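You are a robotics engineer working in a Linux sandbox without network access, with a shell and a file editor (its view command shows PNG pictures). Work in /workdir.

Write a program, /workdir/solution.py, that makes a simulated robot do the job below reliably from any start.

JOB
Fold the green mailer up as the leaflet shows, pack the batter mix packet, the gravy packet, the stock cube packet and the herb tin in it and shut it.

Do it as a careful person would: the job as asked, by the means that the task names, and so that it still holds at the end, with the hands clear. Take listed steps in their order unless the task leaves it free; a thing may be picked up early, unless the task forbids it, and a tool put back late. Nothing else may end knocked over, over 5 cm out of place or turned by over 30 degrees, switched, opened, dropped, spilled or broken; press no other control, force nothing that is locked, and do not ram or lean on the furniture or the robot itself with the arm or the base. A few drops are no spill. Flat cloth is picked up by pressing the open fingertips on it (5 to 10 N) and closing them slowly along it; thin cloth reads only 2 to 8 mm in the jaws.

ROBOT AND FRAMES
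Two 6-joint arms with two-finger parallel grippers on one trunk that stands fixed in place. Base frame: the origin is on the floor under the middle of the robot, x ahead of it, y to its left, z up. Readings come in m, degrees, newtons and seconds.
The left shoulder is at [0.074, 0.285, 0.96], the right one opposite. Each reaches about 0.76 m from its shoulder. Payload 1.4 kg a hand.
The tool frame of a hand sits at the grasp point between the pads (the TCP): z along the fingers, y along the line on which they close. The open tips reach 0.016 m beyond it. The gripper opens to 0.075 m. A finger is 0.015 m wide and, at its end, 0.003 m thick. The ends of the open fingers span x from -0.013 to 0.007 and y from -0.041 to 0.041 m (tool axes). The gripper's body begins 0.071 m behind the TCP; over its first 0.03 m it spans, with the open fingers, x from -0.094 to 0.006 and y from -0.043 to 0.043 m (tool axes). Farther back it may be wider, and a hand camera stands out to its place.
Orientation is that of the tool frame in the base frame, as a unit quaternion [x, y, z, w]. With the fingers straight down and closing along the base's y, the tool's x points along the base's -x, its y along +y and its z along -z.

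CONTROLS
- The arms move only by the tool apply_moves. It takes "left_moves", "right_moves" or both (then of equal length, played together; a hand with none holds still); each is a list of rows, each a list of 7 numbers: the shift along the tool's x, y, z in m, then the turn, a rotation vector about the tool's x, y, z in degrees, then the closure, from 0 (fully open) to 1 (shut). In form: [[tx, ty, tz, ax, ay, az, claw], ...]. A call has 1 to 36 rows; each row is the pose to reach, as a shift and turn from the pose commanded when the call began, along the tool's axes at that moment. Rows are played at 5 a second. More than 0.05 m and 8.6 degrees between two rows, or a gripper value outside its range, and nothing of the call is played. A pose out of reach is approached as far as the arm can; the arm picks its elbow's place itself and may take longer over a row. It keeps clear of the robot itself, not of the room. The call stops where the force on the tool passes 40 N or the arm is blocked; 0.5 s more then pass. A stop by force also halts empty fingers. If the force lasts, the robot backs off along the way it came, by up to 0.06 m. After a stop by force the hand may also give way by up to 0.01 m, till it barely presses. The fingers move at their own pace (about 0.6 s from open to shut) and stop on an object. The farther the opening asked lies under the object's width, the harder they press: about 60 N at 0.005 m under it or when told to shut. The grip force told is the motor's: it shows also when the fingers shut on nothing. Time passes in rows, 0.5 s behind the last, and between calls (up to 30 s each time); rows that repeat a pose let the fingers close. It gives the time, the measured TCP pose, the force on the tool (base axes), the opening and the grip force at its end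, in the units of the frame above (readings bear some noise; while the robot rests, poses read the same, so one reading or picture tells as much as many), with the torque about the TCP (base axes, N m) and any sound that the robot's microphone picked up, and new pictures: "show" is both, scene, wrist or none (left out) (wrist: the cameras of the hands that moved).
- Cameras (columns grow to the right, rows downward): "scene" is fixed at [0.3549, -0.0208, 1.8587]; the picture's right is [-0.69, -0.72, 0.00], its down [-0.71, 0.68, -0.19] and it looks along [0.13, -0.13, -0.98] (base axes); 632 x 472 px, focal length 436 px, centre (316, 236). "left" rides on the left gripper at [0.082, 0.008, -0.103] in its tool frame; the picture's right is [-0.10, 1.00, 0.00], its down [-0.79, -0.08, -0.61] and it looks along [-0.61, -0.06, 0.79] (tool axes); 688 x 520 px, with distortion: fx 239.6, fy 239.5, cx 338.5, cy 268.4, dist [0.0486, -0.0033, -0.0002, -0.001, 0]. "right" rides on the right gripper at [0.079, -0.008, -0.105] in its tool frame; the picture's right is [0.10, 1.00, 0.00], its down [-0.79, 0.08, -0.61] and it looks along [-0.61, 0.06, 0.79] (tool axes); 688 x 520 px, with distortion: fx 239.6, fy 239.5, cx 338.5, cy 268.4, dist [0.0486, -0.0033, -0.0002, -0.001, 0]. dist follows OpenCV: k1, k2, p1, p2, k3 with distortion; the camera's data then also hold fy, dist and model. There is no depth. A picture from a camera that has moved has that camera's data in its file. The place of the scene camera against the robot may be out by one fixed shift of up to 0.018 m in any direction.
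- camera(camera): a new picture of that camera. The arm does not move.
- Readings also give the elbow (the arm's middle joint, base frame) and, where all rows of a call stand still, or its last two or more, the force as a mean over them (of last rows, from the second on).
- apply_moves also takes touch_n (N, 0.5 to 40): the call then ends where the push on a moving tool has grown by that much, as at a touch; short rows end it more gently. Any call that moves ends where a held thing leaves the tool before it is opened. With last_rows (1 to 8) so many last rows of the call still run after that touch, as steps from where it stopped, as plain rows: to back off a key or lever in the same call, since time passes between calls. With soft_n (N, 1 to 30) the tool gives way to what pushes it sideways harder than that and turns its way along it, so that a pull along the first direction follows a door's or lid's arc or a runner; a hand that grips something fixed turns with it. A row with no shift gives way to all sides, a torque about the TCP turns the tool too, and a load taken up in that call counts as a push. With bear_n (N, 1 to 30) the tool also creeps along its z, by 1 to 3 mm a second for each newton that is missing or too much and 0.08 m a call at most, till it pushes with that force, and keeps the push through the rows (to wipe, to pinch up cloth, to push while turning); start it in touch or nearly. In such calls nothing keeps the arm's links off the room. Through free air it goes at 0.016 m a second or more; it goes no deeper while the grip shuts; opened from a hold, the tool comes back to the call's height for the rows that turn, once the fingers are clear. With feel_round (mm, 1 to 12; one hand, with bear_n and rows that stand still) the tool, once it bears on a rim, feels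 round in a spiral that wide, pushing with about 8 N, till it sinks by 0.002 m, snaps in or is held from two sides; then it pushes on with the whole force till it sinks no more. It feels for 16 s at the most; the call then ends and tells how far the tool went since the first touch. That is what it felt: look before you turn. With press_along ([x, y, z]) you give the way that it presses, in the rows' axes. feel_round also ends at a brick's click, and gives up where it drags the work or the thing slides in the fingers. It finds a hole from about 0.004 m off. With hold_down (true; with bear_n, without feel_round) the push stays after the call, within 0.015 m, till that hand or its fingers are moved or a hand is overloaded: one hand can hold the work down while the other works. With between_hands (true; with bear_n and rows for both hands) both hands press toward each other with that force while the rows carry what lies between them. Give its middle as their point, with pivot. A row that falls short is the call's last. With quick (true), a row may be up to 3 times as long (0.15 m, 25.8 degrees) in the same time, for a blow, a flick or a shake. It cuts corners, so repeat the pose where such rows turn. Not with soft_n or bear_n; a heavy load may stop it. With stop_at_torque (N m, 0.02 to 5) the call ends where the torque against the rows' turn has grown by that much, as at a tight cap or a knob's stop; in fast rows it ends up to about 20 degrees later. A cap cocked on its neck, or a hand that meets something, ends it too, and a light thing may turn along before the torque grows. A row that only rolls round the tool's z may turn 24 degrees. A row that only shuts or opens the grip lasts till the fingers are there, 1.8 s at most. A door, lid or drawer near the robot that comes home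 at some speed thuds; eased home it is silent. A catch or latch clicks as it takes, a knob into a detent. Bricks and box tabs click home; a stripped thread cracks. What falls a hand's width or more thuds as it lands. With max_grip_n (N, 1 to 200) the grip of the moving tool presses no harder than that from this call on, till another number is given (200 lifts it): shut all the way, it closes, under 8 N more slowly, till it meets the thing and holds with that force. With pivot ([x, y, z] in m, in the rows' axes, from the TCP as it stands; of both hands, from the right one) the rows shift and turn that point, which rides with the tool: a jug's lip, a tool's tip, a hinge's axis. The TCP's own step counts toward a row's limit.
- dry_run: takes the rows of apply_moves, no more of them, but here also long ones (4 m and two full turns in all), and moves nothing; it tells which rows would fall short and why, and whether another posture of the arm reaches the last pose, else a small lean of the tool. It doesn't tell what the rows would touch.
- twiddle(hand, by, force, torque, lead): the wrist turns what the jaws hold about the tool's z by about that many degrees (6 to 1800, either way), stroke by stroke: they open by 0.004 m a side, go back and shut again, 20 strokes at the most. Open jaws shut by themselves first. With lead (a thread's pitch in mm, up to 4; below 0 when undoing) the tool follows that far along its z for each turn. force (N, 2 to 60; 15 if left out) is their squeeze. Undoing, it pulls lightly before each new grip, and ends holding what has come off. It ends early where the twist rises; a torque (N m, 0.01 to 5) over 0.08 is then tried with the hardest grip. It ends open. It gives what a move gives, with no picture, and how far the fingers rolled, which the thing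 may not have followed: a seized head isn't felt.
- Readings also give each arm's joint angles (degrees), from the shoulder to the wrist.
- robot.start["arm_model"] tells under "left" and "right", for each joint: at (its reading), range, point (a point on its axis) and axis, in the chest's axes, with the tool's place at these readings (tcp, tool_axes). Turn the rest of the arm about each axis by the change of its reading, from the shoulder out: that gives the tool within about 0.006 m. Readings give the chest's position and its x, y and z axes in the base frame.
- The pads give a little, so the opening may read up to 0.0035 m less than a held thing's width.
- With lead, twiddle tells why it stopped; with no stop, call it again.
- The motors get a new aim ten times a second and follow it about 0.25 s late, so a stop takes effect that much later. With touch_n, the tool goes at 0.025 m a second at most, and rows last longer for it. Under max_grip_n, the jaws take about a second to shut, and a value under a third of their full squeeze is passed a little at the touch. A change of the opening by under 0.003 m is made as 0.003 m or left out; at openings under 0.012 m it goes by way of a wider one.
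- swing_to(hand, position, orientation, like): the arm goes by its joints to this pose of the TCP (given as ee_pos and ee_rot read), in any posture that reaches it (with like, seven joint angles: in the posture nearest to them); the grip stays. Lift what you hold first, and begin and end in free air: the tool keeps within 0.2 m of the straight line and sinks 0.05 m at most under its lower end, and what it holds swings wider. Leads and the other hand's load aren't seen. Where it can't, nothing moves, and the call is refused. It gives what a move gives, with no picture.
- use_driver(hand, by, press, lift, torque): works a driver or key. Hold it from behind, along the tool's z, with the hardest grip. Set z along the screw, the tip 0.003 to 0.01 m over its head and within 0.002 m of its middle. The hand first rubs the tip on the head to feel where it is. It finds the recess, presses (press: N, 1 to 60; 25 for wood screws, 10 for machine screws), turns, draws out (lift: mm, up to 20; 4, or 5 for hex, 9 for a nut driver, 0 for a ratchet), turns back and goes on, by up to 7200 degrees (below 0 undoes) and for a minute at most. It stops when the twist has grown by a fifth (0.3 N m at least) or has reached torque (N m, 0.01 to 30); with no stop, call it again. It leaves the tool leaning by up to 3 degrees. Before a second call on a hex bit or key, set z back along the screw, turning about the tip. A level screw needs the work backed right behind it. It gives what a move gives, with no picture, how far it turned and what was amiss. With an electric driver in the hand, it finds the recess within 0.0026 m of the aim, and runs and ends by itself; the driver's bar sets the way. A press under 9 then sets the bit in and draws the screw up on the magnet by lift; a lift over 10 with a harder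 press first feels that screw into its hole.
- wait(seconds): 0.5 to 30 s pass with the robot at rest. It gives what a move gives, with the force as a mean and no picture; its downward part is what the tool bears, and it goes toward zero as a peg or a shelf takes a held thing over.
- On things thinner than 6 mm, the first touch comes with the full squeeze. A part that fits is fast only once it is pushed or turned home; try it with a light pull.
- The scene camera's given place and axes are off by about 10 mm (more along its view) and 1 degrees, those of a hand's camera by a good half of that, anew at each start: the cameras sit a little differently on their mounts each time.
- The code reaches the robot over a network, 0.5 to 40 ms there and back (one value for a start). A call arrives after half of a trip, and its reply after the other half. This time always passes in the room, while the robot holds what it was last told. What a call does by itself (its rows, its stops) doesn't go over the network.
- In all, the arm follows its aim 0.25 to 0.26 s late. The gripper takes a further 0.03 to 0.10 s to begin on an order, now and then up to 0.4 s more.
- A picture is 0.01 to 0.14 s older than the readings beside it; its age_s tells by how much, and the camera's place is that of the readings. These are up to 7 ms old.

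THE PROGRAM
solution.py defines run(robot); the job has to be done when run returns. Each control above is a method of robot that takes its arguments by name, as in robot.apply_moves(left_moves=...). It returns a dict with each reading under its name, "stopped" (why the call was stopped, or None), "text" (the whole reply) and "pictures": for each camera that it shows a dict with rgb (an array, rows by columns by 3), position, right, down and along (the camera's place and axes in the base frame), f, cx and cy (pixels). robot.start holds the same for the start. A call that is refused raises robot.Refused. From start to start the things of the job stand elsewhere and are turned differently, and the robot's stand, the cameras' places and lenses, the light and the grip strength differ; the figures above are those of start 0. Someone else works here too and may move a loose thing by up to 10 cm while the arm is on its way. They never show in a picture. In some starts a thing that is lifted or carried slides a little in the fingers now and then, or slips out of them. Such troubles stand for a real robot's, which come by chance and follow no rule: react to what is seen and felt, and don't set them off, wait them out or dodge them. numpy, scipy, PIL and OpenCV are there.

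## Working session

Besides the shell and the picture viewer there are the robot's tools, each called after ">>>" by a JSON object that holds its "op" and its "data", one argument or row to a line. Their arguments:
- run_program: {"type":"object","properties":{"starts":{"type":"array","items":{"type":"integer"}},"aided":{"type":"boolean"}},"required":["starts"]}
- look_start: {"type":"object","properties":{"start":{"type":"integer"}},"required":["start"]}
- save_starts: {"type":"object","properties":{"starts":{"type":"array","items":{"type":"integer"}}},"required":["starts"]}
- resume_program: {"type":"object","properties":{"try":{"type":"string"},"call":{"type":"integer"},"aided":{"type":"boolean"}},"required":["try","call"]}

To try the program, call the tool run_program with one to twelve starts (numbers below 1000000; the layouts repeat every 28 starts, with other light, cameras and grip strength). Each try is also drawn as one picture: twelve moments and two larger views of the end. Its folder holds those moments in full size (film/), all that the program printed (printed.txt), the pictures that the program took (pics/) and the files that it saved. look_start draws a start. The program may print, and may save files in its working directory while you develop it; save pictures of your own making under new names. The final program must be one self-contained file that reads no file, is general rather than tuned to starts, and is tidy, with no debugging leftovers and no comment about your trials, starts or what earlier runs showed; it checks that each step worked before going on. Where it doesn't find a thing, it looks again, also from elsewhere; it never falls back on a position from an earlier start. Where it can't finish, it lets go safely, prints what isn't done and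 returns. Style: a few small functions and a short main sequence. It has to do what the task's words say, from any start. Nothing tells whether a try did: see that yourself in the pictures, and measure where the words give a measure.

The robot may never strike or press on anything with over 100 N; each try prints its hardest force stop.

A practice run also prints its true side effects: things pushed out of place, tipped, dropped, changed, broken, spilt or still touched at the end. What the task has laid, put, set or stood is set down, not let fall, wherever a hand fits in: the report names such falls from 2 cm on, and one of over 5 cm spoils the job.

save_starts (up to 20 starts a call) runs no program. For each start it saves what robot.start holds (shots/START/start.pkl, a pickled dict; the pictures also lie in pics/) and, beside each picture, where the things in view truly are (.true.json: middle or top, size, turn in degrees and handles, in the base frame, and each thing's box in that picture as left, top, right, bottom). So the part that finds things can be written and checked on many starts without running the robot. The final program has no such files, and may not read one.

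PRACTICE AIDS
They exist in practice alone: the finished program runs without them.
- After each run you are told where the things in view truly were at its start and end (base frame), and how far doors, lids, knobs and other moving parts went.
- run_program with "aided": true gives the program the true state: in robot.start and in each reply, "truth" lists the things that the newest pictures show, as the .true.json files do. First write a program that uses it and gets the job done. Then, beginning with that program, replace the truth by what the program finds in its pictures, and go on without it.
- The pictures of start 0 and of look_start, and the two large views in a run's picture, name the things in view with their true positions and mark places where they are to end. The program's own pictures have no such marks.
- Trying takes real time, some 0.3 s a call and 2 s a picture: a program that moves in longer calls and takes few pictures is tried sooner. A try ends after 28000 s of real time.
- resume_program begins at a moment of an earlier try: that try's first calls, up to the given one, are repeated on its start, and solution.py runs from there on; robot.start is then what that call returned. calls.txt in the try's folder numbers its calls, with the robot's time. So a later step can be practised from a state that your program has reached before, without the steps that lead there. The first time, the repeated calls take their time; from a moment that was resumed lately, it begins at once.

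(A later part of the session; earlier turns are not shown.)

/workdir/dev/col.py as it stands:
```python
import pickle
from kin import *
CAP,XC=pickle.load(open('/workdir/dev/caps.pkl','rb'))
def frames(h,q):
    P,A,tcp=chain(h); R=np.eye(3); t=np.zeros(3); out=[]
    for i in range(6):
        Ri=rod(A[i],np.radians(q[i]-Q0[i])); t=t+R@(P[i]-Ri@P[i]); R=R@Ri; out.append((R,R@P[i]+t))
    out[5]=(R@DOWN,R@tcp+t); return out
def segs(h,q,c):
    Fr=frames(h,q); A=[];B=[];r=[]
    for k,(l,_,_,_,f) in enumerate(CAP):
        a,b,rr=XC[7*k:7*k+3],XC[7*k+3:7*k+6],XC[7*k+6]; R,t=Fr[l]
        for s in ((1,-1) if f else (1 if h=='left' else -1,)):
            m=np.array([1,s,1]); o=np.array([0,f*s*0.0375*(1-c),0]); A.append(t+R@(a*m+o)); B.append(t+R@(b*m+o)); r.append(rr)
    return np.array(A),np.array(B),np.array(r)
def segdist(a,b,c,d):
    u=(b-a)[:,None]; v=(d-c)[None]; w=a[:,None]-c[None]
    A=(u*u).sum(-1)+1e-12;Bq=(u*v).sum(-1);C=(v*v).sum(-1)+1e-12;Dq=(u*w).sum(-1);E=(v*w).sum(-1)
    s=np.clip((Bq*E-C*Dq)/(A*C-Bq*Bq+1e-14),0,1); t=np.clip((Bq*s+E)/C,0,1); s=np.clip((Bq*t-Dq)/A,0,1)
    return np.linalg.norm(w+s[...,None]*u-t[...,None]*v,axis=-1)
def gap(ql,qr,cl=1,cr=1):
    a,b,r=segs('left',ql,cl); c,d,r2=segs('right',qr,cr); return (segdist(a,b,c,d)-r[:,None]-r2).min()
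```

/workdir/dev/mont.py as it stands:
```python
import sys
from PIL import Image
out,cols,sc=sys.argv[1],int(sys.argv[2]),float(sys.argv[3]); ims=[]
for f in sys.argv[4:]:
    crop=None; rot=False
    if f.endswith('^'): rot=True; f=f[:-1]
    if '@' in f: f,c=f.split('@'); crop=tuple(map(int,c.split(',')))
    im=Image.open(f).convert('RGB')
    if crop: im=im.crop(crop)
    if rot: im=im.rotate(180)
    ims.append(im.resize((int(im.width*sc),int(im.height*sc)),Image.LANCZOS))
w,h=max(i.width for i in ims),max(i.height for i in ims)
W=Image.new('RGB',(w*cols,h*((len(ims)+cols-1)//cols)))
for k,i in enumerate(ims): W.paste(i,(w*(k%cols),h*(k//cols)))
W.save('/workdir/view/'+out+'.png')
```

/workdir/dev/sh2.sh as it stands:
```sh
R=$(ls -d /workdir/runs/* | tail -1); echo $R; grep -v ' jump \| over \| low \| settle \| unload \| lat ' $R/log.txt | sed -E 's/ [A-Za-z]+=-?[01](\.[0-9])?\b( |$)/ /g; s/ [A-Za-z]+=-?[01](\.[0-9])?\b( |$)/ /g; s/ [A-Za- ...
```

```bash
cd /workdir; cat dev/lib.py
```

```text
import numpy as np, pickle, os
from PIL import Image
from kin import *
from col import gap
SHORT={'front wall':'F','back wall':'B','lid':'Lid','tuck flap':'Tuck','left lid wing':'LW','right lid wing':'RW',
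 'left front ear':'LFe','right front ear':'RFe','left back ear':'LBe','right back ear':'RBe','left outer wall':'LO','right outer wall':'RO',
 'left wall top':'LT','right wall top':'RT','left inner wall':'LI','right inner wall':'RI'}
LOG=open('log.txt','a')
def log(*a): print(*a,file=LOG,flush=True)
class Bot:
    def __init__(s,robot,state=None):
        s.robot=robot; s.r=robot.start; s.n=0
        s.cmd={h:s.pose(h) for h in('left','right')}
        s.claw={h:1-min(1,s.r[h+'_finger_gap']/0.075) for h in('left','right')}
        s.truth={}; s.upd(robot.start)
        if state: s.cmd,s.claw=pickle.load(open(state,'rb'))
    def upd(s,r):
        if 'clock' in r: s.r=r
        s.now={t['name'].replace('green mailer ',''):t for t in r.get('truth',[])}
        s.truth.update(s.now)
    def resync(s):
        for h in s.cmd: s.cmd[h]=s.pose(h)
    def count(s):
        s.n+=1; os.makedirs('st',exist_ok=True); pickle.dump((s.cmd,s.claw),open(f'st/{s.n}.pkl','wb'))
    def pose(s,h): return np.array(s.r[h+'_ee_pos']),Rot.from_quat(s.r[h+'_ee_rot']).as_matrix()
    def angles(s): return ' '.join(f"{v}={s.now[k]['now']:g}" for k,v in SHORT.items() if k in s.now and abs(s.now[k]['now'])>0.15)
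    def frame(s):
        m=s.truth['green mailer']; return np.array([m['centre'][0],m['centre'][1],0.74]),rz(m['yaw'])
    def report(s,tag,hands):
        o,M=s.frame() if 'green mailer' in s.truth else (np.zeros(3),np.eye(3))
        t=f"#{s.n} {tag} t={s.r['clock']:.0f}"
        for h in hands:
            p,R=s.pose(h); e=M.T@(p-s.cmd[h][0])*1000
            t+=f" | {h[0]} m{np.round(M.T@(p-o)*1000).astype(int).tolist()} e{np.round(e).astype(int).tolist()} F{np.round(M.T@s.r[h+'_contact_force']).astype(int).tolist()} g{s.r[h+'_finger_gap']*1000:.0f}"
        m=s.truth.get('green mailer')
        if m: t+=f" | M{m['centre']} {m['yaw']:.0f} {m['tilt']}"
        log(t,'|',s.angles(),('STOP '+str(s.r['stopped'])) if s.r['stopped'] else '',[f'{k}:{v}' for k,v in s.r.items() if 'sound' in k or 'heard' in k] or '')
    def fill(s,paths):
        out={h:[] for h in paths}; cur={h:s.cmd[h] for h in paths}
        for rows in zip(*paths.values()):
            d={h:Rot.from_matrix(cur[h][1].T@r[1]).as_rotvec(degrees=True) for h,r in zip(paths,rows)}
            n=int(1+max(max(np.linalg.norm(r[0]-cur[h][0])/.045,np.linalg.norm(d[h])/8) for h,r in zip(paths,rows)))
            for h,r in zip(paths,rows):
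                out[h]+=[(cur[h][0]+k/n*(r[0]-cur[h][0]),cur[h][1]@rv(d[h]*k/n),r[2]) for k in range(1,n+1)]; cur[h]=r[:2]
        return out
    def play(s,paths,tag='',**kw):
        "paths: hand -> list of (p,R,claw), all equally long"
        paths=s.fill(paths); n=len(next(iter(paths.values()))); show=kw.pop('show',None)
        for a in range(0,n,36):
            args={}
            for h,P in paths.items():
                p0,R0=s.cmd[h]
                args[h+'_moves']=[[*map(float,R0.T@(p-p0)),*map(float,Rot.from_matrix(R0.T@R).as_rotvec(degrees=True)),float(c)] for p,R,c in P[a:a+36]]
            if show and a+36>=n: args['show']=show
            r=s.robot.apply_moves(**args,**kw); s.upd(r)
            for h,P in paths.items():
                p,R,c=P[a:a+36][-1]; s.cmd[h]=(p,R); s.claw[h]=c
            short=[f'{k[:5]}: {v}' for k,v in r.items() if 'out of reach' in k]
            if short: log('   SHORT!',short)
            if r['stopped'] or short: s.resync()
            g=gap(q6(r,'left'),q6(r,'right'),s.claw['left'],s.claw['right'])
            if g<0.012: log('   GAP!',round(g*1000))
            s.count(); s.report(tag,paths)
            if r['stopped']: break
        return r
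    def go(s,tag='',step=0.03,turn=7,hold=0,left=None,right=None,**kw):
        "left/right: list of waypoints (p,R,claw), None keeps; lists equally long"
        W={h:w if isinstance(w,list) else [w] for h,w in(('left',left),('right',right)) if w is not None}
        cur={h:(*s.cmd[h],s.claw[h]) for h in W}; paths={h:[] for h in W}
        for i in range(max(len(w) for w in W.values())):
            tg={h:tuple(c if v is None else v for v,c in zip(w[min(i,len(w)-1)],cur[h])) for h,w in W.items()}
            d={h:Rot.from_matrix(cur[h][1].T@tg[h][1]).as_rotvec(degrees=True) for h in W}
            n=int(np.ceil(max([1]+[max(np.linalg.norm(np.array(tg[h][0])-cur[h][0])/step,np.linalg.norm(d[h])/turn) for h in W])-1e-6))
            for h in W:
                for k in range(1,n+1):
                    f=k/n; paths[h].append((cur[h][0]+f*(np.array(tg[h][0])-cur[h][0]),cur[h][1]@rv(f*d[h]),cur[h][2]+f*(tg[h][2]-cur[h][2])))
                cur[h]=paths[h][-1]
        for h in W: paths[h]+=[paths[h][-1]]*hold
        return s.play(paths,tag,**kw)
    def swing(s,h,p,R,tag='swing',**kw):
        r=s.robot.swing_to(hand=h,position=list(map(float,p)),orientation=list(map(float,Rot.from_matrix(R).as_quat())),**kw); s.upd(r)
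        s.cmd[h]=(np.array(p,float),R); s.count(); s.report(tag,[h]); return r
    def wait(s,t,tag='wait'):
        r=s.robot.wait(seconds=t); s.upd(r); s.count(); s.report(tag,['left','right']); return r
    def pic(s,c,name=None):
        r=s.robot.camera(camera=c); s.upd(r); s.count(); p=r['pictures'][c]
        log(f'#{s.n} pic {c} {name or ""} |',s.angles())
        if name: pickle.dump((p,s.r,s.now),open(name+'.pkl','wb')); Image.fromarray(p['rgb']).save(name+'.png')
        return p
def toolR(M,roll,az,tilt):
    "roll: heading of the hypotenuse side (deg, mailer frame, 90=+Y); lean: tip points toward az by tilt"
    return M@rv(np.cross([0,0,-1],[np.cos(np.radians(az)),np.sin(np.radians(az)),0])*tilt)@rz(roll)@DOWN
def tip(P,R,y=0): return P-R@np.array([-0.003,y,0.016])
def clear(h,q):
    p,R,ps,ax=fk(h,q,True)
    S=[(ps[3],.045),(ps[4],.04),(ps[5],.04),(p+R@[-.044,0,-.12],.04),(p+R@[-.08,.03,-.085],.02),(p+R@[-.08,-.03,-.085],.02),(p+R@[-.01,.03,-.085],.02),(p+R@[-.01,-.03,-.085],.02),(p+R@[.088,0,-.11],.032)]
    return min(np.linalg.norm(np.maximum(0,np.maximum(np.array([-.07,-.43,.84])-c,c-np.array([.17,.43,.89]))))-r for c,r in S)
def fric(h,q): return np.array([.35,.5+.09*abs(grav(h,q)[1]),.6,.7,.65,.6])
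CAL21={'left':(np.array([0.72,-5.33,3.98,-4.49,0.81,-0.48]),np.array([0,.25,.05,.07,.94,.24])),
       'right':(np.array([-0.48,2.11,-2.56,2.8,0.49,-1.44]),np.array([0,-.04,.02,.66,-.18,.02]))}
TIP=np.array([-0.003,0,0.016])
def lean(roll,az=0,tilt=0): return toolR(np.eye(3),roll,az,tilt)
class Bot2(Bot):
    "works in the mailer frame, in mm, with the fingertip's true place"
    def __init__(s,robot,state=None,cal=CAL21):
        Bot.__init__(s,robot); s.cal=cal; s.o,s.M=s.frame()
        s.q={h:q6(s.r,h) for h in cal}; s.dir={h:np.zeros(6) for h in cal}; s.aim={h:s.tipm(h) for h in cal}; s.ff=1
        if state:
            s.cmd,s.claw,s.q,s.dir,s.aim,s.o,s.M=pickle.load(open(state,'rb')); s.n=int(os.path.basename(state)[:-4])
    def count(s):
        s.n+=1; os.makedirs('st',exist_ok=True); pickle.dump((s.cmd,s.claw,s.q,s.dir,s.aim,s.o,s.M),open(f'st/{s.n}.pkl','wb'))
        pickle.dump({k:v for k,v in s.r.items() if k!='pictures'},open(f'st/r{s.n}.pkl','wb'))
    def resync(s):
        for h in s.cmd: s.cmd[h]=s.pose(h); s.q[h]=q6(s.r,h); s.dir[h]=np.zeros(6); s.aim[h]=s.tipm(h)
    def dq(s,h,q): return s.cal[h][0]+s.cal[h][1]*grav(h,q)
    def tipm(s,h):
        q=ik(h,*s.pose(h),q6(s.r,h))[0]; p,R=fk(h,q+s.dq(h,q)); return s.M.T@(p+R@TIP-s.o)*1000,s.M.T@R
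    def solve(s,h,P,R,q):
        R=s.M@R; qt,e=ik(h,s.o+s.M@np.array(P)/1000-R@TIP,R,None if q is None else q+s.dq(h,q))
        q=qt-s.cal[h][0]; q=qt-s.dq(h,q)
        if e>1e-3 or np.any(q<LO+1) or np.any(q>HI-1): log('   IK!',h,np.round(P),round(e,4),q.round())
        c=clear(h,qt)
        if c<0.01: log('   PLATFORM!',h,np.round(P),round(c,3))
        return q
    def report(s,tag,hands):
        t=f"#{s.n} {tag}"
        for h in hands:
            P,R=s.tipm(h); e=P-s.aim[h][0]; er=Rot.from_matrix(R@s.aim[h][1].T).as_rotvec(degrees=True)
            f=lambda v:' '.join(str(int(round(x))) for x in v)
            t+=f" | {h[0]}({f(P)}) e({f(e)}) r({f(er)}) F({f(s.M.T@s.r[h+'_contact_force'])}) g{s.r[h+'_finger_gap']*1000:.0f}"
        m=s.now.get('green mailer')
        if m:
            d=s.M.T@(np.array(m['centre'])-s.o)*1000; y=m['yaw']-np.degrees(np.arctan2(s.M[1,0],s.M[0,0]))
            t+=f" | M({d[0]:.0f} {d[1]:.0f} {d[2]:.0f} y{y:.0f} t{m['tilt']})"
        log(t,s.angles(),('STOP '+str(s.r['stopped'])) if s.r['stopped'] else '',[f'{k}:{v}' for k,v in s.r.items() if 'sound' in k or 'heard' in k] or '')
    def mv(s,tag='',step=25,turn=5,hold=1,left=None,right=None,**kw):
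        W={h:w if isinstance(w,list) else [w] for h,w in(('left',left),('right',right)) if w is not None}
        cur={h:(*s.aim[h],s.claw[h]) for h in W}; paths={h:[] for h in W}
        for i in range(max(len(w) for w in W.values())):
            tg={h:tuple(c if v is None else v for v,c in zip(w[min(i,len(w)-1)],cur[h])) for h,w in W.items()}
            d={h:Rot.from_matrix(cur[h][1].T@tg[h][1]).as_rotvec(degrees=True) for h in W}
            n=int(np.ceil(max([1]+[max(np.linalg.norm(np.array(tg[h][0])-cur[h][0])/step,np.linalg.norm(d[h])/turn) for h in W])-1e-6))
            for h in W:
                for k in range(1,n+1):
                    f=k/n; paths[h].append((cur[h][0]+f*(np.array(tg[h][0])-cur[h][0]),cur[h][1]@rv(f*d[h]),cur[h][2]+f*(tg[h][2]-cur[h][2])))
                cur[h]=paths[h][-1]
        rows={}
        for h in W:
            rows[h]=[]
            for P,R,c in paths[h]+[paths[h][-1]]*hold:
                q=s.solve(h,P,R,s.q[h]); s.dir[h]=np.clip(s.dir[h]+np.clip((q-s.q[h])/0.3,-1,1),-1,1); s.q[h]=q
                g=np.abs(grav(h,q)); fr=fric(h,q)
                rows[h].append((*fk(h,np.clip(q+s.ff*fr*s.dir[h],LO,HI)),c))
            s.aim[h]=cur[h][:2]
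        return s.play(rows,tag,**kw)
    def settle(s,*hands,n=3,tol=1.0):
        for it in range(n):
            rows={}
            for h in hands:
                if np.linalg.norm(s.tipm(h)[0]-s.aim[h][0])<tol: continue
                q=ik(h,*s.pose(h),q6(s.r,h))[0]; qc=ik(h,*s.cmd[h],q)[0]; e=s.q[h]-q; fr=fric(h,q)
                new=np.where(np.sign(e)*(qc-q)>0.6*fr,qc+e,s.q[h]+0.9*fr*np.sign(e)); new=np.where(abs(e)<0.12,qc,new)
                s.dir[h]=np.where(abs(e)<0.12,s.dir[h],np.sign(e)); rows[h]=[(*fk(h,new),s.claw[h])]
            if not rows: break
            s.play(rows,'settle')
    def force(s,h): return s.M.T@np.array(s.r.get(h+'_mean force',s.r[h+'_contact_force']))
    def land(s,h,f=3,dz=1.5,zmin=-25):
        while s.force(h)[2]<f and s.aim[h][0][2]>zmin:
            s.mv('land',hold=2,**{h:(s.aim[h][0]-[0,0,dz],None,None)})
    def jump(s,h,P,R,tag='jump'):
        q=s.solve(h,P,R,None); s.q[h]=q; s.dir[h]=np.zeros(6); s.aim[h]=(np.array(P,float),R)
        return s.swing(h,*fk(h,q),tag,like=list(map(float,np.insert(q,2,0))))
def cosd(a): return np.cos(np.radians(a))
def sind(a): return np.sin(np.radians(a))
KP=np.array([80,80,80,10,10,10.])
class Bot3(Bot2):
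    "adds a working point on the tool (pt) and a force fed forward there (F), both per hand"
    def __init__(s,robot,state=None,cal=CAL21):
        s.pt={h:TIP.copy() for h in cal}; s.F={h:np.zeros(3) for h in cal}; s.I={h:np.zeros(6) for h in cal}; s.quiet=False
        Bot2.__init__(s,robot,None,cal)
        if state:
            s.__dict__.update(pickle.load(open(state,'rb')))
    def count(s):
        s.n+=1; os.makedirs('st',exist_ok=True)
        pickle.dump({k:getattr(s,k) for k in 'cmd claw q dir aim o M n pt F I'.split()},open(f'st/{s.n}.pkl','wb'))
        pickle.dump({k:v for k,v in s.r.items() if k!='pictures'},open(f'st/r{s.n}.pkl','wb'))
    def resync(s):
        Bot2.resync(s)
        for h in s.F: s.F[h]=np.zeros(3); s.I[h]=np.zeros(6)
    def use(s,h,y=0,x=-3,z=16):
        new=np.array([x,y,z])/1000; P,R=s.aim[h]; s.aim[h]=(P+R@(new-s.pt[h])*1000,R); s.pt[h]=new
    def tipm(s,h):
        q=ik(h,*s.pose(h),q6(s.r,h))[0]; p,R=fk(h,q+s.dq(h,q)); return s.M.T@(p+R@s.pt[h]-s.o)*1000,s.M.T@R
    def solve(s,h,P,R,q):
        R=s.M@R; qt,e=ik(h,s.o+s.M@np.array(P)/1000-R@s.pt[h],R,None if q is None else q+s.dq(h,q))
        q=qt-s.cal[h][0]; q=qt-s.dq(h,q)
        if e>1e-3 or np.any(q<LO+1) or np.any(q>HI-1): log('   IK!',h,np.round(P),round(e,4),q.round())
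        c=clear(h,qt)
        if c<0.01: log('   PLATFORM!',h,np.round(P),round(c,3))
        return q
    def dforce(s,h,q,F):
        p,R,ps,ax=fk(h,q,True); return np.degrees(np.cross(ax,p+R@s.pt[h]-ps)@(s.M@F)/KP)
    def mv(s,tag='',step=25,turn=5,hold=1,left=None,right=None,fstep=1.5,track=0,gain=.7,cap=4,keep=False,verbose=False,**kw):
        "waypoints (P,R,claw[,F])"
        W={h:w if isinstance(w,list) else [w] for h,w in(('left',left),('right',right)) if w is not None}
        cur={h:(*s.aim[h],s.claw[h],s.F[h]) for h in W}; paths={h:[] for h in W}
        for i in range(max(len(w) for w in W.values())):
            tg={h:tuple(c if v is None else np.array(v,float) for v,c in zip((*w[min(i,len(w)-1)],None),cur[h])) for h,w in W.items()}
            d={h:Rot.from_matrix(cur[h][1].T@tg[h][1]).as_rotvec(degrees=True) for h in W}
            n=int(np.ceil(max([1]+[max(np.linalg.norm(tg[h][0]-cur[h][0])/step,np.linalg.norm(d[h])/turn,np.linalg.norm(tg[h][3]-cur[h][3])/fstep) for h in W])-1e-6))
            for h in W:
                c,t=cur[h],tg[h]
                for k in range(1,n+1):
                    f=k/n; paths[h].append((c[0]+f*(t[0]-c[0]),c[1]@rv(f*d[h]),c[2]+f*(t[2]-c[2]),c[3]+f*(t[3]-c[3])))
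                cur[h]=paths[h][-1]
        for h in W: paths[h]+=[paths[h][-1]]*hold
        n=len(paths[h]); chunk=track or n
        for a in range(0,n,chunk):
            rows={}
            for h in W:
                rows[h]=[]
                if not track and not keep: s.I[h]=np.zeros(6)
                for P,R,c,F in paths[h][a:a+chunk]:
                    q=s.solve(h,P,R,s.q[h]); s.dir[h]=np.clip(s.dir[h]+np.clip((q-s.q[h])/0.3,-1,1),-1,1); s.q[h]=q
                    qc=np.clip(q+s.ff*fric(h,q)*s.dir[h]+s.dforce(h,q,F)+s.I[h],LO,HI)
                    if clear(h,qc)<0.005: log('   PLATFORM cmd!',h,np.round(P))
                    rows[h].append((*fk(h,qc),c))
                s.aim[h]=(P,R); s.F[h]=F
            s.quiet=a+chunk<n and not verbose
            r=s.play(rows,tag,**kw); s.quiet=False
            if r['stopped']: break
            if track:
                for h in W:
                    q=ik(h,*s.pose(h),q6(s.r,h))[0]; p,R,ps,ax=fk(h,q,True)
                    lim=np.degrees(cap*np.linalg.norm(np.cross(ax,p+R@s.pt[h]-ps),axis=1)/KP)+.7
                    s.I[h]=np.clip(s.I[h]+gain*(s.q[h]-q),-lim,lim)
        return r
    def report(s,tag,hands):
        if s.quiet and not s.r['stopped']: return
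        t=f"#{s.n} {tag}"
        for h in hands:
            P,R=s.tipm(h); e=P-s.aim[h][0]; er=Rot.from_matrix(R@s.aim[h][1].T).as_rotvec(degrees=True)
            f=lambda v:' '.join(str(int(round(x))) for x in v)
            t+=f" | {h[0]}({P[0]:.0f} {P[1]:.1f} {P[2]:.1f}) e({f(e)}) r({f(er)}) F({f(s.M.T@s.r[h+'_contact_force'])}) g{s.r[h+'_finger_gap']*1000:.0f}"
        m=s.now.get('green mailer')
        if m:
            d=s.M.T@(np.array(m['centre'])-s.o)*1000; y=m['yaw']-np.degrees(np.arctan2(s.M[1,0],s.M[0,0]))
            t+=f" | M({d[0]:.0f} {d[1]:.0f} {d[2]:.0f} y{y:.0f} t{m['tilt']})"
        log(t,s.angles(),('STOP '+str(s.r['stopped'])) if s.r['stopped'] else '',[l for l in s.r.get('text','').split('\n') if 'click' in l or 'thud' in l or 'sound' in l or 'heard' in l] or '')
    def both(s,name=None):
        r=s.play({h:[(*s.cmd[h],s.claw[h])] for h in s.cmd},'both',show='both')
        if name:
            for c,p in r.get('pictures',{}).items(): pickle.dump((p,{k:v for k,v in s.r.items() if k!='pictures'},s.now),open(f'{name}_{c}.pkl','wb')); Image.fromarray(p['rgb']).save(f'{name}_{c}.png')
```

```bash
cd /workdir; cat dev/ops.py
```

```text
from lib import *
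def hd(a): return np.array([cosd(a),sind(a),0])
class Pinch:
    def __init__(p,b,h,A,d,roll,xl=0):
        p.b,p.h,p.d=b,h,d; p.s=1 if abs((roll+90-d+180)%360-180)<1 else -1
        p.ax=np.cross(hd(d),[0,0,1]); p.R0=rv(hd(d)*xl)@lean(roll); p.A=np.array([*A,2.0])
    def R(p,a): return rv(p.ax*a)@p.R0
    def mv(p,tag,*w,**k): return p.b.mv(tag,**{p.h:w if len(w)>1 else w[0]},**k)
    def gap(p): return p.b.r[p.h+'_finger_gap']*1000
    def start(p,N=14,grip=8):
        b,h,A=p.b,p.h,p.A; b.use(h,-p.s*37.5)
        if np.linalg.norm(b.aim[h][0][:2]-A[:2])>30 or Rot.from_matrix(b.aim[h][1].T@p.R0).magnitude()>0.9: b.jump(h,A+[0,0,90],p.R(-3))
        p.mv('over',A+[0,0,22],p.R(-3),0); p.mv('low',A+[0,0,10],None,None,step=6); b.settle(h,n=2)
        p.mv('down',A+[0,0,1],None,None,step=3)
        b.use(h,-p.s*20); p.mv('press',None,None,None,(0,0,-N),fstep=3)
        p.N,p.grip=N,grip
    def close(p):
        b,h=p.b,p.h
        b.play({h:[(*b.cmd[h],1)]*6},'close',max_grip_n=p.grip); p.anchor()
        p.mv('lat',None,None,None,-hd(p.d)*p.grip*.35-[0,0,p.N],hold=0)
    def squeeze(p):
        b,h=p.b,p.h; W=[]
        for g in np.linspace(65,5,13):
            W.append((p.A+hd(p.d)*g/2+[0,0,1],p.R(0),1-(g-5)/75))
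        b.use(h,0); p.mv('squeeze',W,max_grip_n=p.grip,hold=3)
    def anchor(p):
        b,h=p.b,p.h; b.pt[h]=np.array([-3,-p.s*p.gap()/2,16])/1000; b.aim[h]=(p.A,b.aim[h][1])
    def turn(p,a): p.mv(f'rot{a}',None,p.R(a),1,turn=3)
    def leave(p,a=0):
        b,h=p.b,p.h; b.play({h:[(*b.cmd[h],0)]*3},'open')
        p.mv('unload',None,None,None,(0,0,0),fstep=5,hold=0)
        p.mv('up',b.aim[h][0]+[0,0,30]+hd(p.d)*10,p.R(a*.6),None,hold=0); p.mv('up',b.aim[h][0]+[0,0,50],p.R(0),None)

def pinch(b,h,A,d,roll,rot,N=14,grip=8,xl=0):
    p=Pinch(b,h,A,d,roll,xl); p.start(N,grip); p.close()
    for a in (rot/2,rot): p.turn(a)
    p.leave(rot); b.o=b.frame()[0]
def reframe(b,o=None,yaw=None):
    o0,M0=b.o,b.M
    b.o=b.frame()[0] if o is None else np.array([*o,.74]); b.M=b.frame()[1] if yaw is None else rz(yaw)
    for h,(P,R) in b.aim.items(): b.aim[h]=(b.M.T@(o0+M0@P/1000-b.o)*1000,b.M.T@M0@R); b.F[h]=b.M.T@M0@b.F[h]
def goto(b,h,P,R,claw=None,tag='goto'):
    if np.linalg.norm(b.aim[h][0]-P)>150 or Rot.from_matrix(b.aim[h][1].T@R).magnitude()>0.9: b.jump(h,P,R)
    b.mv(tag,**{h:(P,R,claw)},hold=1 if claw in(None,b.claw[h]) else 3)
def hold(b,h,P,R,N=16):
    b.use(h,0); P=np.array([*P,3.]); goto(b,h,P+[0,0,100],R,1)
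    b.mv('over',**{h:(P+[0,0,12],None,None)}); b.mv('hold',step=4,fstep=4,**{h:[(P,None,None),(P,None,None,(0,0,-N))]})
def release(b,h,d=(0,0,90)):
    b.mv('release',fstep=6,**{h:[(None,None,None,(0,0,0)),(b.aim[h][0]+[0,0,12],None,None),(b.aim[h][0]+d,None,None)]})
def guard(f):
    def run(robot):
        try: f(robot)
        except Exception as e:
            import traceback; log('EXC',repr(e),[(x.name,x.lineno) for x in traceback.extract_tb(e.__traceback__)][1:4])
    return run
def raise_wall(b,h,A,d,roll,rot,N=14,grip=8,xl=0,tries=3):
    for k in range(tries):
        p=Pinch(b,h,A,d,roll,xl); p.start(N,grip); p.close(); a=0
        while a<rot and p.gap()>22:
            a=min(rot,a+11); p.anchor(); p.turn(a)
        up=p.gap()<=22; p.leave(a); b.o=b.frame()[0]
        if up: return True
def back_wall(b,top=143):
    h='left'; R=lean(130,40,64); b.use(h,37.5*np.sign((R.T@[0,0,-1])[1]))
    goto(b,h,(-165,170,100),R,0)
    hold(b,'right',(85,-25),lean(200,178,28),N=17)
    b.mv(left=((-165,170,20),None,None)); b.mv('down',step=5,track=2,left=((-160,175,4),None,None))
    b.mv('under',step=8,track=3,left=((-108,212,4),None,None))
    def arc(a):
        az=np.interp(a,[10,50],[40,15]); return ((-105,66.5+145*cosd(a),3+145*sind(a)),lean(90+az,az,64),None)
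    b.mv('arc',step=16,track=3,left=[arc(a) for a in np.arange(6,67,6)]); b.wait(3)
    b.mv('back',step=25,left=[arc(a) for a in(50,35,20)])
    b.mv('out',left=(b.aim[h][0]+[-80,-20,0],None,1)); b.use(h,0)
    def arc(a,X=-78):
        az=np.interp(a,[20,60,120],[25,10,0]); return ((X,66.5+120*cosd(a),3+120*sind(a)),lean(90+az,az,np.interp(a,[90,150],[58,45])),1)
    b.mv('pre',left=arc(7,-175)); b.mv('in',step=18,track=3,left=arc(7))
    b.mv('arc',step=18,track=3,left=[arc(a) for a in np.arange(15,104,8)]); b.wait(3)
    b.mv('back',step=25,left=[arc(a) for a in range(95,40,-10)])
    release(b,'right',(20,0,70)); b.o=b.frame()[0]; hold(b,'right',(163,-25),lean(100,180,34),N=17)
    for a0,a1 in((52,100),(108,top-4)): b.mv(f'arc{a1}',step=18,track=3,left=[arc(a) for a in np.linspace(a0,a1,7)])
    b.wait(4); b.mv('back',step=25,left=[arc(a) for a in range(top-15,68,-10)])
    b.mv('out',left=(b.aim[h][0]+[-110,0,20],lean(115,25,50),None))
    release(b,'right'); b.o=b.frame()[0]
def front_wall(b,top=139,X=-30):
    h='left'; b.use(h,0); F0=angs(b)['F']
    def arc(a,f=0):
        R=slerp(lean(0,50,13),lean(0,45,25),np.clip((a-55)/80,0,1)); F=f*np.array([0,sind(a),cosd(a)])
        if a<=85: return (np.array([X,-66.5-65*cosd(a),1.5+65*sind(a)])+R[:,2]*13+[0,-4,0],R,1,F)
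        return ((X,-66.5-54*cosd(a-4),1.5+54*sind(a-4)),R,1,F)
    P,R,_,_=arc(F0); P=P+[0,-10,0]
    b.mv(left=(P+[-10,0,60],R,1))
    hold(b,'right',(28,30),lean(100,170,40),N=18)
    b.mv('down',left=(P,R,None))
    for a0,a1 in((F0+3,85),(95,110),(118,top)): b.mv(f'arc{a1}',step=12,track=2,cap=5,left=[arc(a,np.interp(a,[F0,100,140],[0,3,5])) for a in np.linspace(a0,a1,4)])
    b.wait(4); b.mv('back',step=15,fstep=3,left=[arc(a) for a in(120,100,85,70)]+[(arc(70)[0]+np.array([0,-5,50]),None,None)])
    release(b,'right',(30,-20,110)); b.o=b.frame()[0]
from boxm import place
def slerp(Ra,Rb,f): return Ra@rv(f*Rot.from_matrix(Ra.T@Rb).as_rotvec(degrees=True))
def onp(n,x,y,off,ang):
    R,t=place(ang)[n]; return R@np.array([x,y,off])+t
def angs(b): return {**getattr(b,'A0',{}),**{v:b.truth[k]['now'] for k,v in SHORT.items() if k in b.truth},**eval('dict(%s)'%os.environ.get('ANG',''))}
def base_hold(b,h,N=11):
    hold(b,h,*{'left':((-60,-8),lean(170,12,25)),'right':((70,0),lean(160,160,25))}[h],N)
def ear(b,n,E1=142,rho=24,e=44):
    s=-1 if n[0]=='L' else 1; y=-1 if n[1]=='F' else 1; h='left' if s<0 else 'right'; A=angs(b); W=[]
    o0,o1={'LBe':((110,15,38),(160,90,40)),'RBe':((90,180,42),(45,120,38)),'LFe':((170,0,10),(170,0,10)),'RFe':((180,180,30),(180,180,30))}[n]
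    for E in np.linspace(-30,E1,13):
        W.append((onp(n,s*(105+e),y*(66.5+rho),-5,{**A,n:E}),slerp(lean(*o0),lean(*o1),max(0,E)/E1),1))
    b.use(h,0); P,R,_=W[0]; goto(b,h,P-R[:,2]*80+[0,0,20],R,1)
    b.mv('pre',step=20,**{h:[(P-R[:,2]*60,None,None),W[0]]})
    b.mv('ear90',step=14,turn=8,track=3,hold=0,**{h:W[1:10]}); b.mv('ear',step=14,turn=8,track=2,**{h:W[10:]}); b.wait(4)
    b.mv('back',step=20,turn=8,hold=0,**{h:W[-2:6:-1]+[(W[7][0]-W[7][1][:,2]*50+[0,0,25],None,None)]})
def roll_path(s,phi0,Y=-14,l=46):
    "(tip of the inner finger, R, gap)"
    n='RL'[s<0]; out=[]
    def pt(th,phi,al,g,off=-2): out.append((onp(n+'I',s*(180+l),Y,off,{n+'O':th,n+'T':max(0,phi-phi0)*90/(180-phi0),n+'I':phi-max(0,phi-phi0)*90/(180-phi0)}),rx(8)@lean(90,90+90*s,al),g))
    for th in np.arange(0,91,10): pt(th,phi0+th/90*max(15,60-phi0),np.interp(th+phi0,[22,110],[45,22]),np.interp(th,[30,90],[0,55]))
    p1=phi0+max(15,60-phi0)
    for phi in np.linspace(p1,180,10)[1:]: pt(90,phi,np.interp(phi,[100,175],[22,0]),np.interp(phi,[90,110,135,160,180],[66,62,48,31,16]))
    return [(P-s*g/2*R[:,1],R,1-g/75) for P,R,g in out]
def side_wall(b,s):
    h='left' if s<0 else 'right'; n='RL'[s<0]; W=roll_path(s,angs(b)[n+'I']); P,R,_=W[0]; b.use(h,0)
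    P0=np.array([P[0]+s*30,P[1],max(8,P[2]-12)]); goto(b,h,P0+[0,0,100],R,1)
    b.mv('pre',**{h:(P0+[0,0,12],None,None)}); b.mv('low',step=6,track=2,**{h:[(P0,None,None),(P0-[s*25,0,0],None,None)]},max_grip_n=15)
    for a,c in((1,4),(4,7),(7,10),(10,13),(13,15),(15,17),(17,19)): b.mv(f'roll{c}',step=12,turn=8,track=2,hold=0,**{h:W[a:c]})
    b.play({h:[(*b.cmd[h],1)]*6},'squeeze',max_grip_n=25)
def grip_front(b,h,F=84,N=6,X=60,tilt=25):
    s=-1 if h=='left' else 1; A=angs(b); b.use(h,0)
    def pose(F): return onp('F',s*X,-66.5-40,0,{'F':F}),rx(90-F)@lean(90+90*s,90+90*s,tilt)
    P,R=pose(A['F']); goto(b,h,P+[0,0,90],R,.5); b.mv('down',step=15,track=3,**{h:(P,R,None)})
    b.play({h:[(*b.cmd[h],1)]*6},'close',max_grip_n=50)
    b.mv('set',fstep=3,**{h:(*pose(F),None,(0,0,-N))})
def let_go(b,h,up=90):
    b.mv('unload',fstep=6,hold=0,**{h:(None,None,None,(0,0,0))}); b.play({h:[(*b.cmd[h],.6)]*3},'open')
    b.mv('up',**{h:(b.aim[h][0]+[0,0,up],None,None)})
def carry(b,h,o,yaw=-90):
    P,R=b.aim[h]; F=b.F[h].copy(); reframe(b,o,yaw)
    b.mv('carry',step=12,turn=3,track=2,fstep=4,**{h:[(None,None,None,(0,0,-1)),(P,R,None,(0,0,-1)),(P,R,None,F)]})
def back_ear(b,s):
    h='left' if s<0 else 'right'; b.use(h,0)
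    pts=[(185,135,70),(146,122,24),(148,88,24),(135,52,33),(103,30,38),(78,42,34),(67,56,30)]
    os_=[(120,30,46),(110,15,42),(110,12,42)]+[(120,35,36),(145,70,38),(160,90,40),(160,90,40)] if s<0 else [(90,180,42)]*3+[(75,150,32),(55,120,36),(45,110,38),(45,110,38)]
    W=[(np.array([s*p[0],p[1],p[2]],float),lean(*o),1) for p,o in zip(pts,os_)]
    goto(b,h,W[0][0]+[s*25,-20,30],W[0][1],1); b.mv('pre',step=20,hold=0,**{h:W[:2]})
    b.mv('ear90',step=14,turn=8,track=3,hold=0,**{h:W[2:5]}); b.mv('ear',step=12,turn=8,track=2,**{h:W[5:]}); b.wait(4)
    b.mv('back',step=20,turn=8,hold=0,**{h:[W[5],(W[4][0]+[s*15,0,5],W[4][1],1),(W[4][0]+[s*25,-35,70],None,1)]})
def hold_back(b,B=87,N=7):
    h='left'; A=angs(b); b.use(h,0)
    def pose(B): return onp('LBe',-105-42,66.5+27,0,{'B':B,'LBe':A['LBe']}),rx(B-87)@lean(90,90,38)
    P,R=pose(A['B']); R=lean(90,90,38); goto(b,h,P-R[:,2]*50+[0,0,30],R,.55); b.mv('down',step=15,track=3,**{h:(P,R,None)})
    b.play({h:[(*b.cmd[h],1)]*6},'close',max_grip_n=8)
    b.mv('raise',step=5,track=2,verbose=True,**{h:[(pose(a)[0],None,None,(0,-2,-4)) for a in np.linspace(A['B'],B,3)[1:]]})
    b.mv('set',fstep=3,hold=3,max_grip_n=50,**{h:(None,None,None,(0,0,-N))})
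def roll2(s,I0,Y=-10,beta=24,P=3,Q=2.5):
    n='RL'[s<0]; out=[]
    def pt(O,T,I,l,al,g,f=0):
        A={n+'O':O,n+'T':T,n+'I':I}; R,t=place(A)[n+'I']; Rt=rx(beta)@lean(90,90+90*s,al)
        out.append((R@[s*(180+l),Y,-2]+t-s*g/2*Rt[:,1],Rt,1-g/75,f*(R@[s*Q,0,P])))
    for O in np.arange(0,91,10): pt(O,O/9,I0+O/90*20,46-O/9,np.interp(O+I0,[22,110],[45,22]),np.interp(O,[30,90],[0,55]),np.interp(O,[0,90],[0,.4]))
    for T in np.arange(20,91,10): pt(90,T,I0+20,np.interp(T,[10,90],[36,54]),np.interp(T,[50,90],[22,12]),np.interp(T,[20,50,90],[60,68,56]),1)
    for I in np.linspace(I0+20,90,4)[1:]: pt(90,90,I,54,np.interp(I,[42,85],[12,0]),np.interp(I,[42,90],[56,14]),0)
    return out
```

>>> {"op": "resume_program", "data": {
  "try": "051_start21",
  "call": 299,
  "aided": true
}}

```text
start 21: the program ran to its end; ended at 525 s after 34 calls; force stops 0; side effects: kit box left back ear is still touched; kit box right inner is still touched; picture: runs/057_start21/film.png
truly, at the start (base frame, m): green mailer middle [0.414, 0.092, 0.741], turned -101.0 degrees; batter mix packet middle [0.533, -0.244, 0.755], turned -33.0 degrees; green mailer inside top [0.418, 0.091, 0.743], turned -101.0 degrees; gravy packet middle [0.489, -0.304, 0.754], turned -38.0 degrees; stock cube packet middle [0.445, -0.363, 0.753], turned -34.0 degrees; herb tin middle [0.401, -0.423, 0.754], turned -39.0 degrees; green mailer right front ear middle [0.291, -0.021, 0.741], turned to -0.0 degrees (shut 90.0, open 0.0); green mailer front wall middle [0.317, 0.112, 0.741], turned to 0.0 degrees (shut 90.0, open 0.0); green mailer right outer wall middle [0.386, -0.046, 0.741], turned to 0.0 degrees (shut 90.0, open 0.0); green mailer right wall top middle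 [0.378, -0.081, 0.741], turned to 0.0 degrees (shut 90.0, open 0.0); green mailer right inner wall middle [0.371, -0.116, 0.741], turned to 0.0 degrees (shut 90.0, open 0.0); green mailer right back ear middle [0.483, -0.06, 0.741], turned to 0.0 degrees (shut 90.0, open 0.0); small steel tray middle [0.469, -0.331, 0.746], turned -36.0 degrees; green mailer left front ear middle [0.345, 0.243, 0.741], turned to -0.0 degrees (shut 90.0, open 0.0); green mailer back wall middle [0.511, 0.072, 0.741], turned to -0.0 degrees (shut 90.0, open 0.0); green mailer left outer wall middle [0.442, 0.23, 0.741], turned to 0.0 degrees (shut 90.0, open 0.0)
truly, at the end (base frame, m): green mailer middle [0.385, 0.16, 0.743], turned -90.0 degrees; batter mix packet middle [0.533, -0.244, 0.755], turned -33.0 degrees; green mailer inside top [0.389, 0.16, 0.744], turned -90.0 degrees; gravy packet middle [0.489, -0.304, 0.754], turned -38.0 degrees; stock cube packet middle [0.445, -0.363, 0.753], turned -34.0 degrees; herb tin middle [0.401, -0.423, 0.754], turned -39.0 degrees; green mailer right front ear middle [0.345, 0.055, 0.778], turned to 89.6 degrees (shut 90.0, open 0.0); green mailer left back ear middle [0.421, 0.266, 0.773], turned to 88.8 degrees (shut 90.0, open 0.0); green mailer right outer wall middle [0.386, 0.052, 0.776], turned to 89.9 degrees (shut 90.0, open 0.0); green mailer right inner wall middle [0.386, 0.065, 0.782], turned to 118.1 degrees (shut 90.0, open 0.0); green mailer left outer wall middle [0.384, 0.301, 0.742], turned to 0.8 degrees (shut 90.0, open 0.0); green mailer left front ear middle [0.344, 0.266, 0.776], turned to 88.6 degrees (shut 90.0, open 0.0); green mailer right wall top middle [0.386, 0.055, 0.811], turned to 48.0 degrees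 (shut 90.0, open 0.0); green mailer left wall top middle [0.384, 0.337, 0.742], turned to -0.7 degrees (shut 90.0, open 0.0); green mailer left inner wall middle [0.384, 0.36, 0.766], turned to 50.9 degrees (shut 90.0, open 0.0); green mailer left lid wing middle [0.444, 0.282, 0.873], turned to 18.3 degrees (shut 90.0, open 0.0)
truly, parts that move: green mailer right front ear turns from 90 (shut) to 0 (open) degrees: -0 at the start, -0 to 90.9 on the way, 89.6 at the end; green mailer front wall turns from 90 (shut) to 0 (open) degrees: 0 at the start, 0 to 80.3 on the way, 80.3 at the end; green mailer right outer wall turns from 90 (shut) to 0 (open) degrees: 0 at the start, 0 to 90.4 on the way, 89.9 at the end; green mailer right wall top turns from 90 (shut) to 0 (open) degrees: 0 at the start, 0 to 57.9 on the way, 48 at the end; green mailer right inner wall turns from 90 (shut) to 0 (open) degrees: 0 at the start, 0 to 127.5 on the way, 118.1 at the end; green mailer right back ear turns from 90 (shut) to 0 (open) degrees: 0 at the start, 0 to 90 on the way, 89.9 at the end; green mailer left front ear turns from 90 (shut) to 0 (open) degrees: -0 at the start, -0 to 92.2 on the way, 88.6 at the end; green mailer back wall turns from 90 (shut) to 0 (open) degrees: -0 at the start, -0 to 89.6 on the way, 89.6 at the end
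```

```bash
cd /workdir; bash dev/sh2.sh 40; python3 dev/mont.py r57 2 1 runs/057_start21/s1_right.png runs/057_start21/s1_scene.png runs/057_start21/s2_right.png runs/057_start21/s2_left.png
```

```text
/workdir/runs/057_start21
#300 hold | l(-104 20.6 27.7) e(-1 -5 -3) F(-1 -5 20) g2 | M(0 0 2 y0 t0) F=80.3 B=88.8 LW=22.3 LFe=92.2 LBe=89.8 LI=50.9 RI=21.8  
#301 goto | r(256 -10.5 108.1) e(2 -1 0) F(-1 1 -1) g0 | M(0 0 2 y0 t0) F=80.3 B=89 LW=21.6 LFe=92.2 LBe=89.8 LI=50.9 RI=21.8  
#302 pre | r(255 -12.5 18.5) e(2 -3 -1) F(0 1 0) g0 | M(0 0 2 y0 t0) B=89.2 LW=21.1 LFe=92.2 LBe=89.8 LI=50.9 RI=21.8  
#311 up5 | r(179 -9.0 84.0) e(0 0 -2) F(1 -1 -2) g10 | M(-1 -0 2 y0 t0) LW=19.9 LFe=92.2 RFe=74 LBe=90.4 RO=31.1 RT=9.4 LI=50.9 RI=43.3  
#314 up8 | r(131 -4.3 101.9) e(-2 2 5) F(3 -1 1) g36 | M(-2 -3 2 y-2 t0) LFe=92.2 RFe=83 LBe=92 RBe=88.4 RO=67 RT=8.7 RI=41.6  
#316 up10 | r(97 -3.5 93.2) e(-8 2 5) F(2 -1 2) g55 | M(-3 -3 2 y-2 t0) LFe=92.2 RFe=89.8 LBe=92.5 RBe=89.6 RO=89.9 RT=9.2 RI=44.3  
#317 roll10 | r(93 -4.2 85.1) e(-7 1 3) F(2 -1 2) g58 | M(-3 -4 2 y-2 t0) LFe=92.2 RFe=90.8 LBe=92.6 RBe=90 RO=90.4 RT=12.7 RI=52.6  
#318 roll11 | r(92 -4.3 77.7) e(-4 1 1) F(2 0 3) g63 | M(-3 -4 1 y-2 t0) LFe=92.2 RFe=90.9 LBe=92.6 RBe=90 RO=90.4 RT=13.4 RI=62.6  
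#319 roll12 | r(92 -4.2 67.6) e(0 1 -1) F(2 -1 3) g66 | M(-3 -4 2 y-2 t0) LFe=92.2 RFe=89.5 LBe=92.6 RBe=89.6 RO=89.6 RT=13.7 RI=77.6  
#320 roll13 | r(94 -4.9 57.8) e(5 0 -2) F(1 0 3) g69 | M(-3 -4 2 y-2 t0) LFe=92.2 RFe=89.7 LBe=92.6 RBe=89.6 RO=89.8 RT=12.8 RI=92.8  
#321 roll14 | r(92 -7.6 53.4) e(0 0 0) F(1 0 2) g65 | M(-3 -3 2 y-2 t0) LFe=92.2 RFe=88.5 LBe=92.4 RBe=89.4 RO=86.2 RT=9.4 LI=50.9 RI=106.3 STOP stopped in row 3 (right hand): the held thing left the tool; the commanded pose is now the measured one 
#323 roll15 | r(87 0.8 47.7) e(3 7 4) F(6 0 8) g62 | M(-5 -0 1 y0 t0) LFe=92.2 RFe=88.7 LBe=91.6 RBe=89.5 RO=86.9 RT=8.2 LI=50.9 RI=111.2  
#324 roll16 | r(86 3.3 44.5) e(1 10 9) F(10 -1 10) g60 | M(-6 2 1 y0 t0) LFe=92.2 RFe=88.9 LBe=91.3 RBe=89.5 RO=87.9 RT=6.9 LI=50.9 RI=116.6  
#325 roll17 | r(77 -19.1 12.0) e(0 0 0) F(1 -2 5) g57 | M(-4 -0 2 y0 t0) LFe=92.1 RFe=89.7 LBe=91.3 RBe=89.7 RO=90.1 RT=10.3 LI=50.9 RI=126.5 STOP stopped in row 3 (right hand): the held thing left the tool; the commanded pose is now the measured one 
#327 roll18 | r(92 -10.0 19.2) e(0 -1 0) F(0 1 -1) g43 | M(5 3 7 y1 t2) LFe=89.8 RFe=89.9 LBe=88.6 RBe=89.8 RO=90.3 RT=20.2 LI=50.9 RI=126.2  
#328 roll19 | r(97 -8.6 13.8) e(-1 1 -1) F(1 -2 -1) g28 | M(5 5 4 y2 t1) LFe=88.6 RFe=89.8 LBe=87.8 RBe=89.9 RO=90.3 RT=35.8 LI=50.9 RI=124.6  
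#329 roll20 | r(100 -9.5 12.9) e(-6 1 0) F(1 -1 0) g23 | M(5 4 4 y2 t1) LFe=88.6 RFe=89.9 LBe=88.1 RBe=89.9 RO=90.3 RT=42.1 LI=50.9 RI=124  
#330 squeeze | r(105 -12.9 11.8) e(-1 -3 -1) F(0 0 -1) g9 | M(2 2 3 y1 t1) LFe=88.6 RFe=90 LBe=89.3 RBe=89.9 RO=90.4 RT=57.2 LI=50.9 RI=122.2  
#331 both | l(-103 25.5 28.9) e(3 0 0) F(1 -1 0) g2 | r(105 -13.0 11.6) e(-1 -3 -1) F(0 -1 -1) g9 | M(2 2 3 y1 t1) LW=18.3 LFe=88.6 RFe=90 LBe=89.3 RO=90.4 RT=57.9 LI=50.9 RI=121.6  
#332 open | r(105 -12.7 11.8) e(-1 -3 -1) F(1 0 0) g38 | M(2 3 3 y1 t1) LW=18.3 LFe=88.6 RFe=89.6 LBe=88.8 RO=89.9 RT=48 LI=50.9 RI=118.1  
#333 both | l(-103 25.3 28.9) e(3 0 0) F(1 0 -1) g2 | r(105 -12.7 11.8) e(-1 -3 -1) F(2 -1 1) g38 | M(2 3 3 y1 t1) LW=18.3 LFe=88.6 RFe=89.6 LBe=88.8 RO=89.9 RT=48 LI=50.9 RI=118.1  
```

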